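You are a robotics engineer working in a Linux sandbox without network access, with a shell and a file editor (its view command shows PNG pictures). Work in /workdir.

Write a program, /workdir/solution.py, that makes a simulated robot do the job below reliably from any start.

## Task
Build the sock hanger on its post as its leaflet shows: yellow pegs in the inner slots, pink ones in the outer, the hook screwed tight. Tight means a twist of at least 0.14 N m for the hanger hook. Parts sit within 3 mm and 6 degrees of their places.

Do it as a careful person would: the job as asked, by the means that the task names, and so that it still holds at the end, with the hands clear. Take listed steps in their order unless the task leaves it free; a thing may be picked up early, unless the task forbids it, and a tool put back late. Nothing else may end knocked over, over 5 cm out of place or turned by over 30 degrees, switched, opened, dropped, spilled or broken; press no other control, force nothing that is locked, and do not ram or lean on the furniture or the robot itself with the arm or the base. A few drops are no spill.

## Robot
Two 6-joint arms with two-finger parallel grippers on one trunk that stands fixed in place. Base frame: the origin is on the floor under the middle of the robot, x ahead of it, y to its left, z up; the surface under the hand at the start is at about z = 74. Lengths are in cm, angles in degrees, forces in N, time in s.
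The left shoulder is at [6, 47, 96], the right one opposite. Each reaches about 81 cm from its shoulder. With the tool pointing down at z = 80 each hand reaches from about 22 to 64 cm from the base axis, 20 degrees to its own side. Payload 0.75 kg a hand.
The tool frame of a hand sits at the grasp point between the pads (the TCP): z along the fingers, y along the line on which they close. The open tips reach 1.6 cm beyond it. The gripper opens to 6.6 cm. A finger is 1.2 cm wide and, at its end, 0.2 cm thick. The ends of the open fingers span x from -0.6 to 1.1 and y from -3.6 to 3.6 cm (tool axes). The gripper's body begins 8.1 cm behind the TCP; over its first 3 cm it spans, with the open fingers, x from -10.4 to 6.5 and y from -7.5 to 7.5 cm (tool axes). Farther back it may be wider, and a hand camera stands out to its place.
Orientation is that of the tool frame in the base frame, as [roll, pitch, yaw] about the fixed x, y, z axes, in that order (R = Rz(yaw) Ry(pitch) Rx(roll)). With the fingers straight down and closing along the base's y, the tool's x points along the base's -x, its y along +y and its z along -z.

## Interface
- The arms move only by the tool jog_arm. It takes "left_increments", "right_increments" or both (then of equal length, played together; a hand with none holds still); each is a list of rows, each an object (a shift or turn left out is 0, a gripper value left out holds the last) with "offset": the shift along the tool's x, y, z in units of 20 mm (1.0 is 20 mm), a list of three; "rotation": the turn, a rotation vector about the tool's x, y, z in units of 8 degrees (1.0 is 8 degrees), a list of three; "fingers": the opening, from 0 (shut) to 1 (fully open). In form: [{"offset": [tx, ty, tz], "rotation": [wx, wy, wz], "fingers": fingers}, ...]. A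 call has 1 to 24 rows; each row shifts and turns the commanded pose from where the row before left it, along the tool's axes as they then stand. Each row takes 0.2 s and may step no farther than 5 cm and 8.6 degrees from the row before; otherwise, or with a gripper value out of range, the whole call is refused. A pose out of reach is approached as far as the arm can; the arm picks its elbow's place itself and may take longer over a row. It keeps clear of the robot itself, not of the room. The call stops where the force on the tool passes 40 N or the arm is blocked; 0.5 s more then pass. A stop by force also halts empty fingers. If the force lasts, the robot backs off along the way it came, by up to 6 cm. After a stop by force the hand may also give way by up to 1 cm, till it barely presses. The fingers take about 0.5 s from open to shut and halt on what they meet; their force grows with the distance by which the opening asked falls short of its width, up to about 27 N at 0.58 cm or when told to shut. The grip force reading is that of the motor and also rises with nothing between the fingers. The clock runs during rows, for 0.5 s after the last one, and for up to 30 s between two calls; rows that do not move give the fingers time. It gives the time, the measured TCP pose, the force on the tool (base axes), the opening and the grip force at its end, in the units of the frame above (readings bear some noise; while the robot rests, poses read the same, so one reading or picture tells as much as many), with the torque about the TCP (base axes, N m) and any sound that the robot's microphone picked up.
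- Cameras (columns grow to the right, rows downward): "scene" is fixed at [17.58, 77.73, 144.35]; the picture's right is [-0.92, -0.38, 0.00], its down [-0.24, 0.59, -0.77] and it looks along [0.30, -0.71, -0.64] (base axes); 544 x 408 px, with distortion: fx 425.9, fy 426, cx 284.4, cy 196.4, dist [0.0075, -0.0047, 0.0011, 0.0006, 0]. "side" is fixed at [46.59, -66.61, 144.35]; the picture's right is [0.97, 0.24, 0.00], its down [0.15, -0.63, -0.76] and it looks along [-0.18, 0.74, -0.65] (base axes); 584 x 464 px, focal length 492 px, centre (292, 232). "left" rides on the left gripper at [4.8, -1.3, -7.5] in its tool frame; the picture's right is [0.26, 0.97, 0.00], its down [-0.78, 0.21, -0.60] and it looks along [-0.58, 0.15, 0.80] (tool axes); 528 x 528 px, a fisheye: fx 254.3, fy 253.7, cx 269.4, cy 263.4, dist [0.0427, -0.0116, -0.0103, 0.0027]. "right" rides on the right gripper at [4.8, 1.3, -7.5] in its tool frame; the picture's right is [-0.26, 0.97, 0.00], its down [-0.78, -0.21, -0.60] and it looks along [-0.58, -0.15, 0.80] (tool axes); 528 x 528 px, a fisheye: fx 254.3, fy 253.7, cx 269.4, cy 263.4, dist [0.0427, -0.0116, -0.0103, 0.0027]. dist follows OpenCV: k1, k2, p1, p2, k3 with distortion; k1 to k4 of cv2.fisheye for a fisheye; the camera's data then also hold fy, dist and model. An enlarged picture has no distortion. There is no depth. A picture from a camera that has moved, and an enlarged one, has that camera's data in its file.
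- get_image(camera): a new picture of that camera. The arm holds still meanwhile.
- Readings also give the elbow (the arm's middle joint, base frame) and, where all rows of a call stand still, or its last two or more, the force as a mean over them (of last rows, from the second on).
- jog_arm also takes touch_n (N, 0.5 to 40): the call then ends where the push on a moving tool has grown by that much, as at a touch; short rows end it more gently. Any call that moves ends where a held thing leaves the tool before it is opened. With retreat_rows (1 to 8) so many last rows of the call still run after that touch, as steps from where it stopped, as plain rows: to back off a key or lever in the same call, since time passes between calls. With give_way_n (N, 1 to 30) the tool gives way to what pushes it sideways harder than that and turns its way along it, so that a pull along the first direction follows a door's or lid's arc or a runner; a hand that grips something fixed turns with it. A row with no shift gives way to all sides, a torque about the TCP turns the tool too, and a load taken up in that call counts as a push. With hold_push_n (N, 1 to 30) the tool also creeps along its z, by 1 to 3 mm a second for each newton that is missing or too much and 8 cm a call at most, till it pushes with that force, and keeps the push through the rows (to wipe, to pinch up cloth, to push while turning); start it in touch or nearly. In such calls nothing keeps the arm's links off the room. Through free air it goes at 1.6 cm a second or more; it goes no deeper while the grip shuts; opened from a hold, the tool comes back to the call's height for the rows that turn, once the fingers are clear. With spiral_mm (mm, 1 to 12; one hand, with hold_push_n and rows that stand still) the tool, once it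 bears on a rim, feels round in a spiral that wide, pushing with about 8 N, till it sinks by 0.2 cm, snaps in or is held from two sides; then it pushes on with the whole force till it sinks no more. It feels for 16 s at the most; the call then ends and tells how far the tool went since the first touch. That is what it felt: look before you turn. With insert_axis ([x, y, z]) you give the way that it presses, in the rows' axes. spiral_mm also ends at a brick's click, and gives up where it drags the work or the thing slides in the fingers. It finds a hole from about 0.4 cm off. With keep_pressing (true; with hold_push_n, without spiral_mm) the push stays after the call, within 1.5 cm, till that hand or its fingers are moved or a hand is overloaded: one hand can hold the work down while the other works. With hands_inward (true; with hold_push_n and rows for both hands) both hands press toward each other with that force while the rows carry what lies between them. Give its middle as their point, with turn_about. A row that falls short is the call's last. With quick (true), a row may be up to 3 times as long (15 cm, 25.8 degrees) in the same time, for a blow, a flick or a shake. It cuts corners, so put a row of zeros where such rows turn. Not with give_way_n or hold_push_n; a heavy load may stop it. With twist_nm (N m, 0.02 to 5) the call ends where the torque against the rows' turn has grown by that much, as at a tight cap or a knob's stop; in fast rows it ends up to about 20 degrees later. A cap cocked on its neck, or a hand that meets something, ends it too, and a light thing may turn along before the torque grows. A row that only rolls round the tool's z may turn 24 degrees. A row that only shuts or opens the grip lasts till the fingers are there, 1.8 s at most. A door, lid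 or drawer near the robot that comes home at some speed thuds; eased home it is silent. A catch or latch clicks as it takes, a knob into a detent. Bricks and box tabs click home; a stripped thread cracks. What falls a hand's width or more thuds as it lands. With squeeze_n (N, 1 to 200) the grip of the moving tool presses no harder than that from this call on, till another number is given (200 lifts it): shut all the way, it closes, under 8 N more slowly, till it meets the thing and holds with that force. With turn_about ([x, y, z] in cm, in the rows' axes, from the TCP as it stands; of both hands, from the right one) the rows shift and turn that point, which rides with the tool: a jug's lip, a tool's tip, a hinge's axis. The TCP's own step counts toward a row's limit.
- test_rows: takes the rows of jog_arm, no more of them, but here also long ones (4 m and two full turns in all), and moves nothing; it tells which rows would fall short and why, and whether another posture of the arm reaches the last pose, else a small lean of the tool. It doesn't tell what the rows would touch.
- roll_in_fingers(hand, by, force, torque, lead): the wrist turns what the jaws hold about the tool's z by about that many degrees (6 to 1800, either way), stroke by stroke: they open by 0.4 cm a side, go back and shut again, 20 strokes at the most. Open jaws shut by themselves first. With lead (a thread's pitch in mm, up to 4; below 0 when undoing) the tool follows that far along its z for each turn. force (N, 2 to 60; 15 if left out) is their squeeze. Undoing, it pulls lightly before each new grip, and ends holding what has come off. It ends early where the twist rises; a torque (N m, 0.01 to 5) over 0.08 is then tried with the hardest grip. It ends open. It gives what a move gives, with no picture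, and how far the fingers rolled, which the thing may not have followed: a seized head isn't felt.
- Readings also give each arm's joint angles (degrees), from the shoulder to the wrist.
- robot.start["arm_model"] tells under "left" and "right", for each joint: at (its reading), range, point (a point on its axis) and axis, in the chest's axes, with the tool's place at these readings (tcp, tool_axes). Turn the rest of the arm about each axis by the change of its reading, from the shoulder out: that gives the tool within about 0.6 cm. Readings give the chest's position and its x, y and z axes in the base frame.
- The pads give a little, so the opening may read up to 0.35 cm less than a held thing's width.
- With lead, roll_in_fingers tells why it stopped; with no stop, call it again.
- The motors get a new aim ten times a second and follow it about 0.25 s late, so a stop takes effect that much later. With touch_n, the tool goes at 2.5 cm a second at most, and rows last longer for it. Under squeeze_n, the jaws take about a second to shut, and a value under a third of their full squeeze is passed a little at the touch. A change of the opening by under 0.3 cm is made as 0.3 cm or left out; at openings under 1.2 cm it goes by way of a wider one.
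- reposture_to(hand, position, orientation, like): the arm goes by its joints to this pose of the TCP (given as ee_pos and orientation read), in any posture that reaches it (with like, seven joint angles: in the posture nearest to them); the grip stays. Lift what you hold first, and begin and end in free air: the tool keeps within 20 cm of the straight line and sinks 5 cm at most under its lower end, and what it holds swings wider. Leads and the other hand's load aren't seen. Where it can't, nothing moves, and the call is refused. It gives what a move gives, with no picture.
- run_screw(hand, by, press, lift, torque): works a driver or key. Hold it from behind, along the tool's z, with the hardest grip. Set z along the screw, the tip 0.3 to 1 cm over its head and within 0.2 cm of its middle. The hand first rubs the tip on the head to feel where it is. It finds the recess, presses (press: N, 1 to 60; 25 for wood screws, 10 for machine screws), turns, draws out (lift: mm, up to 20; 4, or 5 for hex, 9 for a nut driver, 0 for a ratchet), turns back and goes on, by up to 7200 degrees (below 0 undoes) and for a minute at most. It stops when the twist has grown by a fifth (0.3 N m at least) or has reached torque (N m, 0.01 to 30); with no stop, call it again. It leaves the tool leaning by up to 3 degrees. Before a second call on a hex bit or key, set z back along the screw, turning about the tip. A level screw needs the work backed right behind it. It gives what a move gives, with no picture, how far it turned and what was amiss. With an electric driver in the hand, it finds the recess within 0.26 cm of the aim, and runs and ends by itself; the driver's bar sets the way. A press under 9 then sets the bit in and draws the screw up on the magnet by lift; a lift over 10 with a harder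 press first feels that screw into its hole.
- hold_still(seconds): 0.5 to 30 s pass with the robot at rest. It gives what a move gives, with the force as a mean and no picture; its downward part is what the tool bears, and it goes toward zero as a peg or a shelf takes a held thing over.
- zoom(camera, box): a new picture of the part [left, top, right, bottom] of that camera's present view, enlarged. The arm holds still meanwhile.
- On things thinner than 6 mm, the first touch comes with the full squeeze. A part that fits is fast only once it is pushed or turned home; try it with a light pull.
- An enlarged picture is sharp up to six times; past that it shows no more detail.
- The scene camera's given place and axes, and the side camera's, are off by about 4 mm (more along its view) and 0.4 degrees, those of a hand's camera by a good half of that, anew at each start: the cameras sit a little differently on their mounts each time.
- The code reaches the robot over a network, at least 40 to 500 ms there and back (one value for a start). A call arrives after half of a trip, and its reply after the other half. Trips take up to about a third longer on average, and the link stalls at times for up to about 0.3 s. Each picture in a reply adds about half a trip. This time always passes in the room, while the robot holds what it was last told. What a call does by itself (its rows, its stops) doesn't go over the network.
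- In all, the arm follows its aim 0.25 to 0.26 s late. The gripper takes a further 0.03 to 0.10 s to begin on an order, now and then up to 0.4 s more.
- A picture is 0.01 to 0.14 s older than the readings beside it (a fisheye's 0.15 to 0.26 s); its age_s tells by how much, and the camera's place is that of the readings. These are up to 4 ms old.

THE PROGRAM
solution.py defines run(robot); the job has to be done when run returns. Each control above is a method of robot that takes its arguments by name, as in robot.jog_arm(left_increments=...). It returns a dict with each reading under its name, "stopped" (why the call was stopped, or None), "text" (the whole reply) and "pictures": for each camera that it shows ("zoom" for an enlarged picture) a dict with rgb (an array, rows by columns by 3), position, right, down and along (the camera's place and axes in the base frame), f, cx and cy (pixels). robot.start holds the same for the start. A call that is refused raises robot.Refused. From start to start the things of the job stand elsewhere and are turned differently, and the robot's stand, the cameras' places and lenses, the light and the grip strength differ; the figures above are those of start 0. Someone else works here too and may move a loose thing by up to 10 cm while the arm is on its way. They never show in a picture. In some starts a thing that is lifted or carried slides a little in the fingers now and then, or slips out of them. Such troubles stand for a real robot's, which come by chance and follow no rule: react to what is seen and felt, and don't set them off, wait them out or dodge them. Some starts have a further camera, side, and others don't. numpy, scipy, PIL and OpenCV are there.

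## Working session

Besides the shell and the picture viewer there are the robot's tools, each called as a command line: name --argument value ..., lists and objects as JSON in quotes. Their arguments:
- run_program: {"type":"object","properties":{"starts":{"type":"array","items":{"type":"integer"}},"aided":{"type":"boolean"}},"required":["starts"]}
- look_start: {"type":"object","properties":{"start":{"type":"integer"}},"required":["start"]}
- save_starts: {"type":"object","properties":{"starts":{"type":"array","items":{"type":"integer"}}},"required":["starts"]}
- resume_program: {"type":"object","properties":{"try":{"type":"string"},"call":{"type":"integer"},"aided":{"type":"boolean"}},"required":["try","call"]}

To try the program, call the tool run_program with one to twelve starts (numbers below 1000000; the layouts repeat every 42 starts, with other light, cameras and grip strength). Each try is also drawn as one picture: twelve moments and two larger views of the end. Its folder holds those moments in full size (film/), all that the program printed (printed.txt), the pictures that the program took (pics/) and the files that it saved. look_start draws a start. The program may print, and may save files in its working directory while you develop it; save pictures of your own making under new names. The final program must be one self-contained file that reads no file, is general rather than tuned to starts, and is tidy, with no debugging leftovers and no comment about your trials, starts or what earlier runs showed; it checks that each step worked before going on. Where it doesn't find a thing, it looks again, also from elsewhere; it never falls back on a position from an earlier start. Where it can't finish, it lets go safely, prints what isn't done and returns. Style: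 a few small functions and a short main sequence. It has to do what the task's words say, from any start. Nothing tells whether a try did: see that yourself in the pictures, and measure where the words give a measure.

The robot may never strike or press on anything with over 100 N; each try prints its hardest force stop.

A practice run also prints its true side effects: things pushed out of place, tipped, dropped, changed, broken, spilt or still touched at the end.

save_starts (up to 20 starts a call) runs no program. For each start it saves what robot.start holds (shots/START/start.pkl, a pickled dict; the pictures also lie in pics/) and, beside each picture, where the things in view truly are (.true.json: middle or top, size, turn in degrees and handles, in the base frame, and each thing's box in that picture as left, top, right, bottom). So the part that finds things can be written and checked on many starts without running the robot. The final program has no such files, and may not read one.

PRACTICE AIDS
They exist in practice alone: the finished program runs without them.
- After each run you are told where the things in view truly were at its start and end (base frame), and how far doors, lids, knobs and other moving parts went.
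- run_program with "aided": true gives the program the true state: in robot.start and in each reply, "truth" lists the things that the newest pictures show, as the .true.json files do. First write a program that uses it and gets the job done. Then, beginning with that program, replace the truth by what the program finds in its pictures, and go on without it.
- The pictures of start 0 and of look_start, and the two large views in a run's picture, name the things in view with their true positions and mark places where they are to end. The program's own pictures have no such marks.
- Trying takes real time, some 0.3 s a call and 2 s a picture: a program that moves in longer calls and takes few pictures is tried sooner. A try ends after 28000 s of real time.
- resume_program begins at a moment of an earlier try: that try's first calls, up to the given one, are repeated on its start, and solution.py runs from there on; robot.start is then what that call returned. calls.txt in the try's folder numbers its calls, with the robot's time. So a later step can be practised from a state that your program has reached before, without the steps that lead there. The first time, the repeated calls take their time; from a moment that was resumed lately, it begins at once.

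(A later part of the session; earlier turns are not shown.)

```bash
cd /workdir && cat build.py dev/hooks.py dev/x18.py dev/env.py dev/show.py dev/lg.sh dev/seg.sh; ls dev runs | head -150
```

```text
import glob,sys,base64
args=sys.argv[1:]; state=[a for a in args if a.endswith('.pkl')]; args=[a for a in args if a not in state]
src='\n\n'.join(open(f).read() for f in sorted(glob.glob('src/*.py')))
extra=''.join('\n\n'+open('dev/'+f+'.py').read() for f in args)
if state: extra+='\nimport base64\nSTATE=pickle.loads(base64.b64decode(%r))\n'%base64.b64encode(open(state[0],'rb').read())
open('solution.py','w').write(src+extra); compile(src+extra,'solution.py','exec')
import pickle,time,traceback
np.set_printoptions(precision=2,suppress=True,linewidth=250)
LOG=open('log.txt','w'); DUMP=[]; TRUTH=[None]; NOW=[0.0]
def say(*a): print('%6.1f'%NOW[0],*a,file=LOG,flush=True)
def pp(T): return '%s %s'%(T[:3,3],rotvec(T).round(1))
_jog=Hand.jog
def jog(self,rows,**o):
    r=_jog(self,rows,**o); NOW[0]=self.reply['t']; T=self.pose_at(self.target)
    say(self.name[0],len(rows),o or '','q',self.joints.round(),'p',self.pose[:3,3],'err',self.pose[:3,3]-T[:3,3],'lag',self.aim-self.reading,'F',self.reply[self.name+'_ft_force'],self.reply[self.name+'_moment'],'w',self.opening,r or '')
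    if o or r: say('   TEXT',[l for l in self.reply['text'].split('\n') if not any(k in l for k in('_ee_pos','_orientation','_ft_force','_moment','_grip_','_joint angles','_elbow','chest ')) and not l.startswith('t:')])
    return r
Hand.jog=jog
class Tap:
    def __init__(s,robot): s.__dict__.update(r=robot,n=0,pics=0,start=robot.start,Refused=robot.Refused); TRUTH[0]=robot.start.get('truth')
    def __getattr__(s,k):
        f=getattr(s.r,k)
        def g(**a):
            r=f(**a); s.n+=1
            if r.get('pictures'): s.pics+=1; TRUTH[0]=r.get('truth'); s.last=list(r['pictures'].values())[0]
            return r
        return g
_look=Hand.look
def look(self,points=None):
    v=_look(self,points); v.id=len(DUMP); v.hand=self.name
    DUMP.append(dict(hand=self.name,pic={k:x for k,x in self.robot.last.items() if k!='rgb'},jpg=cv2.imencode('.png',v.rgb)[1],pose=v.pose,mount=self.mount,opening=self.opening,truth=TRUTH[0],call=self.robot.n,t=NOW[0],fits=[]))
    say('LOOK',v.id,self.name,'call',self.robot.n); return v
Hand.look=look
def dump(): pickle.dump(DUMP,open('views.pkl','wb'))
def truth(name): return [t for t in TRUTH[0] or [] if name in t['name']]
def sname(s): return {HUB:'HUB',ARM:'ARM',HOOK:'HOOK',PEGS['yellow']:"PEGS['yellow']",PEGS['pink']:"PEGS['pink']"}.get(s)
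LASTFIT=[]
_fit=fit
def fit(view,shape,pose,*a,**k):
    f=_fit(view,shape,pose,*a,**k); LASTFIT.append(f); return f
_locate=locate
def locate(scene,hand,view,part,*a,**k):
    LASTFIT.clear(); r=_locate(scene,hand,view,part,*a,**k); f=max(LASTFIT,key=lambda f:f.match)
    DUMP[view.id]['fits'].append((sname(part.shape),f.pose,f.match,f.share,inv(view.pose)@part.pose)); T=view.pose@f.pose; m=part.shape.middle
    say('  locate',sname(part.shape),'n',len(LASTFIT),'m %.2f s %.2f'%(f.match,f.share),'mid',apply(T,m),'moved',apply(T,m)-apply(part.pose,m),rotvec(T@inv(part.pose)).round(1),'' if r is not None else 'REJECTED'); return r
SHAPES={'HUB':HUB,'ARM':ARM,'HOOK':HOOK,"PEGS['yellow']":PEGS['yellow'],"PEGS['pink']":PEGS['pink']}
import io
class _P(pickle.Pickler):
    def persistent_id(s,o):
        if isinstance(o,Shape): return 'S'+sname(o)
        if isinstance(o,Tap): return 'robot'
        if isinstance(o,View): return 'view'
        if isinstance(o,Scene): return None
def _state(o): return o.__dict__
def checkpoint(scene,tag='',**extra):
    r=scene.hands[0].robot; allp=[scene.hub]+scene.parts
    def enc(v):
        if isinstance(v,Part): return ('#part',allp.index(v))
        if isinstance(v,Shape): return ('#shape',sname(v))
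        if isinstance(v,Hand): return ('#hand',scene.hands.index(v))
        if isinstance(v,Grasp): return ('#grasp',dict(v.__dict__))
        if isinstance(v,(list,tuple)): return ('#seq',type(v)==list,[enc(x) for x in v])
        if isinstance(v,dict): return ('#dict',[(enc(k),enc(x)) for k,x in v.items()])
        return v
    E=lambda o,skip=():{k:enc(v) for k,v in o.__dict__.items() if k not in skip}
    st=dict(parts=[E(p) for p in allp],hands=[E(h,('robot','lens','reply')) for h in scene.hands],lens=[{k:x for k,x in h.lens.__dict__.items() if k not in('rgb','image','masks','screens')} for h in scene.hands],scene=E(scene,('hands','hub','parts')),extra={k:enc(v) for k,v in extra.items()},n=r.n)
    pickle.dump(st,open('state_%d.pkl'%r.n,'wb')); say('CHECKPOINT',r.n,tag)
def restore(robot,st):
    scene=Scene.__new__(Scene); robot.n=st['n']; allp=[Part.__new__(Part) for _ in st['parts']]; scene.hands=[Hand.__new__(Hand) for _ in range(2)]
    def dec(v):
        if isinstance(v,tuple) and v and isinstance(v[0],str):
            if v[0]=='#part': return allp[v[1]]
            if v[0]=='#shape': return SHAPES[v[1]]
            if v[0]=='#hand': return scene.hands[v[1]]
            if v[0]=='#grasp': g=Grasp.__new__(Grasp); g.__dict__.update(v[1]); return g
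            if v[0]=='#seq': return (list if v[1] else tuple)(dec(x) for x in v[2])
            if v[0]=='#dict': return {dec(k):dec(x) for k,x in v[1]}
        return v
    for o,d in zip(allp+scene.hands+[scene],st['parts']+st['hands']+[st['scene']]): o.__dict__.update({k:dec(v) for k,v in d.items()})
    scene.hub,scene.parts=allp[0],allp[1:]; scene.hub.seated,scene.hub.play=True,1.5
    for h in scene.hands: h.__dict__.setdefault('grasp',None)
    for h,l in zip(scene.hands,st['lens']):
        h.robot=robot; h.lens=View.__new__(View); h.lens.__dict__.update(l,rgb=np.zeros((528,528,3),np.uint8)); h.update(robot.start)
    return scene,{k:dec(v) for k,v in st['extra'].items()}
STATE=None
_flook=Fitting.look
def flook(self):
    r=_flook(self); rel=inv(self.goal)@self.part.pose
    say('FIT past',r[0],'h %.2f'%r[1],'rot',rotvec(rel).round(1),'F',self.hand.reply[self.hand.name+'_ft_force'],'goal',self.goal[:3,3],rotvec(inv(self.target.pose@self.seat)@self.goal).round(1)); return r
Fitting.look=flook
def traced(name,show=lambda r:r,owner=None):
    g=getattr(owner,name) if owner else globals()[name]
    def f(*a,**k):
        t0=time.process_time()
        try: r=g(*a,**k)
        except Trouble as t: say('STEP',name,'TROUBLE',t); raise
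        say('STEP',name,show(r),'cpu %.1f'%(time.process_time()-t0)); return r
    setattr(owner,name,f) if owner else globals().__setitem__(name,f)
def gname(h,g):
    p=apply(g.pose,TIP); return '%s tip%s z%s x%s w%.1f'%(h.name[0],p.round(1),g.pose[:3,2].round(1),g.pose[:3,0].round(1),g.width)
def showplan(r):
    part,chain,f=r; return '%s %s | %s | cost %.1f seat %s entry %s'%(sname(part.shape),apply(part.pose,part.shape.middle).round(1),' > '.join(gname(*h) for h in chain),f.cost,apply(f.goal,part.shape.middle).round(1),f.toward)
traced('choose',showplan)
for n in ('pick_up','hand_over','insert','recover','stroke','screw','survey'): traced(n)
for n in ('enter','push','inspect'): traced(n,owner=Fitting)
_identify=identify
def identify(scene,view,shape,spot):
    LASTFIT.clear(); t0=time.process_time(); r=_identify(scene,view,shape,spot); d=DUMP[-1]; fs=sorted(LASTFIT,key=lambda f:-f.match)
    f=fs[0] if r is None else min(fs,key=lambda f:sum(gap(d['pose']@f.pose,r)))
    d['fits'].append((sname(shape),f.pose,f.match,f.share,None)); d['spot']=spot; d['board']=scene.board; d['known']=[(sname(p.shape),p.pose) for p in scene.parts]; d['ok']=r is not None
    T=d['pose']@f.pose; c=apply(T,shape.middle); ts=truth({ARM:'hanger arm',HOOK:'hook'}.get(shape,shape.colour+' peg')); t=min(ts,key=lambda t:norm(c-t['centre']),default=None)
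    say('IDENT',len(DUMP)-1,sname(shape),'m %.2f s %.2f'%(f.match,f.share),c,'tilt %.0f'%angle(T[:3,2],Z),'OK' if r is not None else 'NONE','true',t and (c-t['centre'],t['tilt']),'cpu %.1f'%(time.process_time()-t0)); return r
def true_all():
    return {t['name']+str(t['centre']):t for d in DUMP for t in d['truth'] or []}
def report(scene):
    n={NAMES[s]:len(seated(scene,s)) for s in NEEDED}; return ''.join(str(v) for v in n.values())
def run(robot):
    robot=Tap(robot); t0=time.time()
    try:
        if STATE: scene,_=restore(robot,STATE)
        else:
            scene=Scene(robot); get_ready(scene); say('STEP missing',[sname(s) for s in missing(scene)]); checkpoint(scene,'survey')
        for shape,count in NEEDED.items():
            while len(seated(scene,shape))<count:
                part=install(scene,shape); say('STEP truth',[(t['name'][:10],t['centre'],t['tilt']) for t in TRUTH[0] or [] if norm(t['centre']-apply(part.pose,shape.middle))<3.5]); checkpoint(scene,NAMES[shape])
            if shape is HOOK and not getattr(scene,'tight',0): screw(scene,seated(scene,HOOK)[0]); scene.tight=1; checkpoint(scene,'tight')
        for hand in scene.hands: scene.park(hand)
        print('DONE',end=' ')
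    except Exception as e: say(traceback.format_exc()); print('EXC',repr(e)[:80],end=' ')
    finally: print(report(scene),'cpu %.0f real %.0f'%(time.process_time(),time.time()-t0)); dump()
import glob,pickle,time,json,sys
for f in sorted(glob.glob('src/*.py'))+['dev/viz.py']: exec(compile(open(f).read(),f,'exec'))
def P(r,h):
    T=shift(r[h+'_ee_pos']); T[:3,:3]=Rotation.from_euler('xyz',r[h+'_orientation'],degrees=True).as_matrix(); return T
exec(open('dev/env.py').read())
def load(d):
    v=View({**d['pic'],'rgb':cv2.imdecode(d['jpg'],1)}); v.pose=d['pose']; return v
if __name__=='__main__':
    D=pickle.load(open(sys.argv[1]+'/views.pkl','rb')); ids=eval(sys.argv[2]) if len(sys.argv)>2 else range(len(D))
    ims=[]
    for i in ids:
        v=load(D[i]); im=draw(v,[(eval(s),p) for s,p,*_ in D[i]['fits']]); label(im,'%d %s t%.0f '%(i,D[i]['hand'],D[i]['t'])+' '.join('%.2f/%.2f'%f[2:4] for f in D[i]['fits'])); ims.append(im)
    cols=int(sys.argv[3]) if len(sys.argv)>3 else 6
    sheet(ims,cols,size=min(528,1920//cols))
#!/bin/bash
# usage: lg.sh RUN pattern [width]
grep -hE "$2" $1/log.txt | sed -e 's/ \+/ /g' -e 's/\[ /[/g' -e 's/ \]/]/g' | cut -c1-${3:-170}
#!/bin/bash
# usage: seg.sh RUN t0 t1 [exclude] [width]
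awk -v a=$2 -v b=$3 '$1+0>=a && $1+0<=b' $1/log.txt | grep -vE "${4:-XXXX}" | sed -e 's/ \+/ /g' -e 's/\[ /[/g' -e 's/ \]/]/g' -e 's/ lag \[[^]]*\]//' | cut -c1-${5:-170}
dev:
base0.py
base1.py
common.py
env.py
ev.py
hk.py
hooks.py
hubobs.pkl
lg.sh
lib.py
q.sh
seg.sh
shapes0.py
show.py
t1.py
t10.py
t2.py
t3.py
t4.py
t5.py
t6.py
t7.py
t8.py
t9.py
u1.py
u10.py
u11.py
u12.py
u13.py
u14.py
u15.py
u16.py
u17.py
u2.py
u3.py
u4.py
u5.py
u6.py
u7.py
u8.py
u9.py
viz.py
x1.py
x10.py
x11.py
x12.py
x13.py
x14.py
x15.py
x16.py
x17.py
x18.py
x2.py
x3.py
x4.py
x5.py
x6.py
x7.py
x8.py
x9.py

runs:
002_start1
005_start0
006_start0
007_start0
008_start0
009_start0
009_start11
009_start3
010_start0
010_start11
010_start3
011_start0
012_start0
012_start8
013_start0
014_start0
015_start0
016_start0
017_start0
018_start0
019_start0
019_start1
019_start2
019_start4
020_start0
020_start1
020_start10
020_start11
020_start2
020_start3
020_start4
020_start5
020_start6
020_start7
020_start8
020_start9
021_start0
022_start0
023_start0
024_start0
025_start0
026_start0
027_start0
028_start0
029_start0
030_start0
031_start1
031_start3
031_start4
031_start5
032_start1
032_start5
032_start7
```

```bash
cd /workdir; dev/seg.sh runs/032_start7 973 1080 "XXXX" 220 | head -90
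```

```text
 973.0 l 7 q [-48. 43. 38. 6. 76. -1.] p [48.82 1.65 100.67] err [0.01 0.06 -0.43] F [5.1, -6.2, 0.7] [-0.08, -0.09, 0.0] w 2.41 
 973.0 LOOK 212 left call 571
 973.0 locate HUB n 15 m 0.43 s 0.27 mid [51.26 0.43 84.15] moved [0.19 -0.12 -0.38] [0.1 -0.4 -0.] REJECTED
 973.0 STEP inspect 0.33720990278204255 cpu 0.6
 973.0 STEP insert None cpu 4.9
 973.0 STEP truth [('hanger hoo', [49.3, 1.2, 91.0], 0)]
 973.0 CHECKPOINT 571 hook
 974.7 l 1 q [-49. 43. 38. 6. 76. -1.] p [48.68 1.65 100.62] err [-0.13 0.06 -0.48] F [6.7, -7.0, 2.0] [0.14, 0.02, 0.01] w 4.51 
 975.9 l 3 q [-45. 39. 50. -0. 63. 0.] p [49.94 2.23 98.37] err [0.23 0.28 -0.34] F [6.7, -6.5, 1.0] [0.13, 0.07, 0.01] w 4.51 
 975.9 LOOK 213 left call 574
 975.9 locate HOOK n 15 m 0.79 s 0.97 mid [50.21 0.65 90.87] moved [-0.87 0.1 0.38] [0.3 -0.3 -0.7] 
 977.6 l 3 q [-46. 37. 53. -1. 63. 1.] p [48.85 2.15 98.78] err [0.03 0.1 -0.32] F [5.6, -5.7, 1.3] [0.11, 0.03, 0.02] w 4.51 
 978.8 l 3 q [-46. 37. 53. -0. 62. 1.] p [48.81 1.99 99.07] err [-0.02 -0.05 -0.03] F [6.4, -5.8, 1.7] [0.07, 0.13, -0.01] w 4.51 
 980.8 l 7 q [-46. 43. 49. -0. 60. 0.] p [50.25 0.38 95.45] err [-0.03 -0.13 0.32] F [-2.9, 3.6, 0.2] [0.04, 0.08, 0.02] w 4.51 
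 981.8 l 1 q [-46. 43. 49. 0. 60. 0.] p [50.3 0.38 95.45] err [0.01 -0.13 0.33] F [-1.7, 2.1, -0.1] [0.06, 0.12, -0.01] w 3.0 
 986.5 l 21 {'twist_nm': 0.15} q [-47. 41. 53. -0. 57. 145.] p [49.47 0.47 94.77] err [-0.32 -0.3 -0.07] F [5.8, -6.4, 0.6] [0.02, 0.14, 0.07] w 3.03 
 986.5 TEXT ['left_mean force: [4.92, -6.03, 0.59]', 'right_mean force: [0.15, 0.13, 0.09]', "left joints allow a turn about the tool's z of: [30.0, -320.0]"]
 988.7 l 8 {'twist_nm': 1.0} q [-47. 42. 51. 0. 59. 99.] p [49.67 0.46 95.27] err [-0.15 -0.08 0.33] F [-4.4, 5.1, -0.8] [-0.06, -0.11, -0.04] w 3.0 
 988.7 TEXT ['left_mean force: [-4.92, 4.82, -1.32]', 'right_mean force: [0.23, 0.47, 0.1]', "left joints allow a turn about the tool's z of: [70.0, -270.0]"]
 989.5 l 1 q [-47. 42. 51. 0. 59. 99.] p [49.72 0.51 95.25] err [-0.1 -0.03 0.31] F [-3.9, 5.4, -0.7] [-0.11, -0.03, 0.01] w 4.51 
 991.5 l 7 q [-47. 36. 55. 0. 62. 99.] p [48.19 2.14 98.83] err [-0.17 0.07 -0.09] F [5.5, -5.5, 1.2] [0.06, 0.05, 0.0] w 4.51 
 991.5 STEP stroke False cpu 0.5
 991.5 LOOK 214 left call 583
 991.5 locate HOOK n 15 m 0.77 s 1.00 mid [50.05 0.75 90.74] moved [-0.15 0.11 -0.13] [-0.1 0.2 15.4] 
 998.4 l 26 q [-46. 35. 56. -0. 61. -96.] p [48.71 2.72 98.9] err [0. 0.1 0.1] F [3.7, -2.5, -0.5] [0.01, -0.07, 0.03] w 4.51 
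1000.4 l 7 q [-46. 41. 53. -0. 58. -96.] p [50.16 1.18 95.19] err [-0. 0.1 0.37] F [-4.1, 4.6, -0.1] [0.1, 0.08, -0.01] w 4.51 
1001.4 l 1 q [-46. 41. 53. -0. 57. -96.] p [50.27 1.1 95.27] err [0.11 0.01 0.45] F [-0.6, 1.5, 0.1] [0.1, 0.03, -0.02] w 3.0 
1009.0 l 32 {'twist_nm': 0.15} q [-47. 41. 54. 0. 57. 128.] p [49.57 0.68 94.95] err [-0.07 -0.1 0.21] F [6.8, -7.3, 1.5] [0.01, 0.13, 0.03] w 3.03 
1009.0 TEXT ['left_mean force: [5.69, -6.74, 1.35]', 'right_mean force: [0.13, 0.08, 0.24]', "left joints allow a turn about the tool's z of: [40.0, -300.0]"]
1011.1 l 8 {'twist_nm': 1.0} q [-47. 41. 52. 0. 59. 83.] p [49.66 0.55 95.24] err [-0.08 -0.04 0.38] F [-5.3, 6.1, -1.1] [-0.05, -0.05, 0.0] w 3.0 
1011.1 TEXT ['left_mean force: [-4.76, 5.28, -1.0]', 'right_mean force: [0.48, 0.13, -0.19]', "left joints allow a turn about the tool's z of: [90.0, -250.0]"]
1012.1 l 1 q [-47. 41. 52. 0. 59. 82.] p [49.66 0.55 95.23] err [-0.08 -0.04 0.37] F [0.0, 0.8, 1.0] [0.11, 0.04, 0.0] w 4.51 
1014.1 l 7 q [-47. 35. 56. 0. 61. 82.] p [48.18 2.23 98.78] err [-0.11 0.12 -0.05] F [5.0, -6.6, 1.5] [-0.03, 0.03, -0.01] w 4.51 
1014.1 STEP stroke False cpu 0.6
1014.1 LOOK 215 left call 593
1014.1 locate HOOK n 15 m 0.75 s 1.00 mid [50.12 0.68 90.73] moved [0.07 -0.07 -0.01] [-0. -0.2 10.2] 
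1021.1 l 26 q [-46. 35. 56. -0. 61. -108.] p [48.57 2.69 98.81] err [-0.14 0.12 0.06] F [5.7, -5.1, 0.0] [0.11, 0.01, 0.01] w 4.51 
1022.4 l 3 q [-46. 35. 56. -0. 61. -108.] p [48.68 2.7 99.06] err [-0.03 0.12 0.31] F [-1.5, 0.5, -2.7] [-0.07, -0.1, -0.01] w 4.51 
1023.5 l 3 q [-46. 35. 56. -0. 61. -108.] p [48.68 2.68 99.12] err [-0.04 0.1 0.37] F [-0.1, 0.7, -1.3] [0.09, 0.04, -0.04] w 4.51 
1024.7 l 3 q [-46. 35. 56. -0. 61. -108.] p [48.77 2.63 99.19] err [0.05 0.05 0.44] F [-0.3, 0.2, 0.3] [0.08, 0.12, 0.0] w 4.51 
1026.7 l 7 q [-46. 42. 51. -0. 58. -109.] p [50.38 0.93 94.66] err [0.21 -0.12 -0.12] F [-4.9, 5.6, 0.4] [0.07, 0.1, 0.01] w 4.51 
1027.7 l 1 q [-46. 42. 51. -0. 58. -109.] p [50.4 0.92 94.67] err [0.23 -0.13 -0.11] F [-3.7, 3.0, 0.5] [0.05, 0.1, -0.03] w 3.0 
1035.4 l 32 {'twist_nm': 0.15} q [-47. 42. 52. 1. 58. 115.] p [49.73 0.33 94.23] err [0.03 -0.33 -0.53] F [6.3, -5.4, -1.5] [0.0, 0.04, 0.0] w 3.0 
1035.4 TEXT ['left_mean force: [5.88, -6.44, -0.43]', 'right_mean force: [0.08, 0.07, -0.23]', "left joints allow a turn about the tool's z of: [50.0, -290.0]"]
1037.8 l 9 {'twist_nm': 1.0} q [-47. 43. 50. 1. 59. 70.] p [49.87 0.2 94.7] err [0.03 -0.28 -0.18] F [-4.0, 5.1, -1.1] [-0.04, -0.09, 0.03] w 3.0 
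1037.8 TEXT ['left_mean force: [-4.49, 4.58, -1.01]', 'right_mean force: [0.12, -0.18, -0.15]', "left joints allow a turn about the tool's z of: [100.0, -240.0]"]
1038.8 l 1 q [-47. 43. 50. 1. 59. 70.] p [49.87 0.2 94.7] err [0.02 -0.28 -0.18] F [-4.0, 4.1, -0.8] [0.04, -0.03, -0.02] w 4.51 
1040.8 l 7 q [-47. 37. 54. 1. 62. 70.] p [48.43 1.75 98.4] err [0.04 -0.26 -0.45] F [6.0, -5.3, 0.1] [-0.04, -0.1, 0.0] w 4.51 
1040.8 STEP stroke False cpu 0.6
1040.8 LOOK 216 left call 606
1040.8 locate HOOK n 15 m 0.77 s 1.00 mid [50.12 0.66 90.69] moved [0. -0.02 -0.04] [-0.1 0. 12.8] 
1047.8 l 26 q [-46. 36. 56. 0. 60. -123.] p [48.72 2.33 98.38] err [0.08 -0.25 -0.3] F [6.2, -6.9, 1.2] [0.07, 0.11, -0.03] w 4.51 
1049.0 l 3 q [-46. 35. 56. -0. 60. -123.] p [48.73 2.5 98.54] err [0.08 -0.09 -0.13] F [5.4, -5.5, 1.0] [0.07, 0.0, 0.01] w 4.51 
1050.1 l 3 q [-46. 35. 56. -0. 61. -123.] p [48.68 2.56 98.67] err [0.03 -0.03 -0.] F [4.6, -6.0, -0.2] [-0.02, -0.1, -0.01] w 4.51 
1052.1 l 7 q [-46. 41. 52. -0. 59. -123.] p [50.09 1.12 95.07] err [-0.01 0.07 0.37] F [-4.5, 4.0, -0.5] [0.09, 0.08, -0.02] w 4.51 
1053.1 l 1 q [-46. 41. 52. -0. 58. -123.] p [50.18 1.04 95.11] err [0.08 -0.01 0.4] F [0.0, 1.0, 1.2] [0.08, 0.03, 0.0] w 3.0 
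1061.6 l 32 {'twist_nm': 0.15} q [-47. 42. 52. 0. 58. 101.] p [49.75 0.57 94.78] err [0.01 0. 0.02] F [6.5, -6.3, 0.1] [0.05, 0.09, 0.08] w 3.03 
1061.6 TEXT ['left_mean force: [6.3, -6.37, 0.84]', 'right_mean force: [0.06, -0.12, -0.17]', "left joints allow a turn about the tool's z of: [70.0, -270.0]"]
1063.8 l 8 {'twist_nm': 1.0} q [-47. 42. 51. 1. 59. 56.] p [49.87 0.49 95.3] err [-0.05 0.05 0.43] F [-3.7, 3.4, 0.2] [-0.02, -0.05, -0.06] w 3.0 
1063.8 TEXT ['left_mean force: [-3.42, 4.3, -0.33]', 'right_mean force: [0.02, -0.26, -0.24]', "left joints allow a turn about the tool's z of: [120.0, -230.0]"]
1064.8 l 1 q [-47. 42. 50. 0. 60. 56.] p [49.84 0.42 95.16] err [-0.09 -0.02 0.28] F [-2.0, 2.3, -0.2] [0.11, 0.08, -0.02] w 4.51 
1066.7 l 7 q [-47. 36. 54. 0. 62. 56.] p [48.36 1.93 98.84] err [-0.11 -0.04 -0.] F [5.4, -5.9, 0.6] [-0.1, -0.12, 0.0] w 4.51 
1066.7 STEP stroke False cpu 0.6
1066.7 LOOK 217 left call 618
1066.7 locate HOOK n 15 m 0.77 s 1.00 mid [50.13 0.68 90.65] moved [0.01 0.02 -0.04] [-0.3 -0.1 11.7] 
1073.7 l 26 q [-46. 35. 56. -0. 61. -136.] p [48.56 2.68 98.75] err [-0.02 0.06 0.13] F [2.9, -3.5, 0.0] [0.07, 0.0, 0.0] w 4.51 
1075.6 l 7 q [-46. 41. 53. -0. 58. -135.] p [50.07 1.15 95.05] err [0.03 0.06 0.41] F [-3.6, 4.4, 0.1] [0.09, 0.05, 0.02] w 4.51 
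1076.6 l 1 q [-46. 41. 53. -0. 58. -135.] p [50.14 1.05 95.13] err [0.1 -0.04 0.49] F [-2.1, 2.1, 0.2] [0.1, 0.05, 0.02] w 3.0 
```

```bash
cd /workdir && dev/seg.sh runs/032_start7 1076 1300 "TEXT|LOOK" 220 | grep -E "twist_nm': 0.15|locate|STEP" ; ls runs/032_start7 runs/032_start7/film; cat runs/032_start7/*.txt | grep -v "^ *[0-9]" | tail -30 | cut -c1-300
```

```text
1084.6 l 32 {'twist_nm': 0.15} q [-47. 42. 52. 1. 58. 89.] p [49.78 0.69 94.8] err [0. 0.14 0.04] F [5.2, -6.2, 0.6] [0.04, 0.1, 0.04] w 3.0 
1089.9 STEP stroke False cpu 0.6
1089.9 locate HOOK n 15 m 0.78 s 1.00 mid [50.15 0.64 90.58] moved [0.02 -0.04 -0.07] [0.1 0. 9.3] 
1107.9 l 32 {'twist_nm': 0.15} q [-47. 42. 51. 1. 59. 79.] p [49.81 0.46 94.48] err [-0.03 -0. -0.22] F [7.2, -7.2, 0.3] [0.05, 0.12, 0.06] w 3.0 
1113.2 STEP stroke False cpu 0.6
1113.2 locate HOOK n 15 m 0.77 s 1.00 mid [50.16 0.67 90.54] moved [0.01 0.04 -0.04] [-0.1 -0.1 3.2] 
1130.9 l 32 {'twist_nm': 0.15} q [-47. 42. 51. 1. 59. 76.] p [49.88 0.55 94.69] err [0.02 0.05 0.01] F [6.2, -6.2, -0.7] [0.11, 0.07, 0.04] w 3.03 
1136.3 STEP stroke False cpu 0.6
1136.3 locate HOOK n 15 m 0.79 s 1.00 mid [50.17 0.65 90.47] moved [0.01 -0.02 -0.06] [0. -0. 5.1] 
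1149.8 l 32 {'twist_nm': 0.15} q [-47. 43. 50. -0. 59. -48.] p [49.99 0.38 94.77] err [0. 0. 0.] F [3.8, -3.3, 1.1] [0.06, 0.08, 0.01] w 3.0 stopped in row 16 (left hand): the torque grew by the amount asked; the command
1163.2 STEP stroke False cpu 0.6
1163.2 locate HOOK n 15 m 0.78 s 0.92 mid [50.22 0.7 90.47] moved [0.05 0.04 -0.] [0. -0.3 42.4] 
1172.8 l 32 {'twist_nm': 0.15} q [-47. 43. 50. -0. 59. -46.] p [50.03 0.33 94.92] err [0. 0. 0.] F [-0.9, 0.9, -1.4] [-0.06, -0.03, 0.0] w 3.0 stopped in row 12 (left hand): the torque grew by the amount asked; the comma
1186.0 STEP stroke False cpu 0.5
1186.0 locate HOOK n 15 m 0.76 s 0.92 mid [50.24 0.68 90.47] moved [0.03 -0.02 -0.] [-0.3 -0.3 44.3] 
1194.2 l 32 {'twist_nm': 0.15} q [-46. 43. 50. -0. 59. -58.] p [50.35 0.77 94.9] err [0. 0. 0.] F [-1.2, 2.2, -0.2] [0.03, -0.01, 0.01] w 3.0 stopped in row 11 (left hand): the torque grew by the amount asked; the comman
1208.0 STEP stroke False cpu 0.5
1208.0 locate HOOK n 15 m 0.77 s 0.92 mid [50.25 0.72 90.46] moved [0.01 0.05 -0.] [-0.1 -0.2 26.3] 
1215.8 l 32 {'twist_nm': 0.15} q [-46. 42. 51. -0. 58. -54.] p [50.27 0.6 94.87] err [0. 0. 0.] F [2.6, -2.9, 1.2] [0.05, 0.06, 0.03] w 3.03 stopped in row 10 (left hand): the torque grew by the amount asked; the command
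1229.3 STEP stroke False cpu 0.5
1229.3 locate HOOK n 15 m 0.53 s 0.89 mid [50.18 0.82 90.45] moved [-0.07 0.09 -0.02] [-1.1 -1. -25.4] REJECTED
1239.2 l 30 {'twist_nm': 0.15} q [-47. 43. 50. -0. 59. -45.] p [50.06 0.2 94.66] err [0. 0. 0.] F [-3.5, 4.3, -1.5] [-0.1, -0.06, 0.03] w 3.03 stopped in row 6 (left hand): the torque grew by the amount asked; the comman
1252.6 STEP stroke False cpu 0.5
1252.6 locate HOOK n 15 m 0.52 s 0.91 mid [50.19 0.77 90.43] moved [-0.06 0.04 -0.04] [-0.2 -0.7 -14.6] REJECTED
1262.4 l 29 {'twist_nm': 0.15} q [-46. 43. 49. -0. 59. -52.] p [50.51 0.39 95.15] err [0. 0. 0.] F [-0.1, -2.1, 1.3] [-0.11, 0.16, 0.19] w 2.63 stopped in row 4 (left hand): the torque grew by the amount asked; the comma
1275.8 STEP stroke False cpu 0.5
1275.8 locate HOOK n 15 m 0.74 s 0.96 mid [50.19 0.77 90.49] moved [-0.07 0.05 0.02] [-0.1 -0.1 24.9] 
1284.8 l 32 {'twist_nm': 0.15} q [-46. 43. 50. -0. 59. -49.] p [50.18 0.68 94.97] err [0. 0. 0.] F [-1.3, 0.0, -0.9] [-0.03, -0.01, 0.02] w 3.03 stopped in row 10 (left hand): the torque grew by the amount asked; the com
1298.2 STEP stroke False cpu 0.5
1298.2 STEP screw TROUBLE the hook doesn't get tight
runs/032_start7:
calls.txt
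film
film.png
log.txt
pics
printed.txt
solution.py
state_100.pkl
state_197.pkl
state_310.pkl
state_397.pkl
state_503.pkl
state_571.pkl
views.pkl

runs/032_start7/film:
00_0s.png
01_44s.png
02_101s.png
03_146s.png
04_208s.png
05_292s.png
06_453s.png
07_626s.png
08_776s.png
09_911s.png
10_1122s.png
11_1298s.png
  File "solution.py", line 1553, in run
    if shape is HOOK and not getattr(scene,'tight',0): screw(scene,seated(scene,HOOK)[0]); scene.tight=1; checkpoint(scene,'tight')
                                                       ~~~~~^^^^^^^^^^^^^^^^^^^^^^^^^^^^^
  File "solution.py", line 1520, in f
    try: r=g(*a,**k)
           ~^^^^^^^^
  File "solution.py", line 1363, in screw
    raise Trouble("the hook doesn't get tight")
<run_path>.Trouble: the hook doesn't get tight

EXC Trouble("the hook doesn't get tight") 4100 cpu 313 real 1749
```

```bash
cd /workdir && python dev/show.py runs/032_start7 "[212,213,214,216,218,220,222,224,226]" 3
```

```text
(no output)
```

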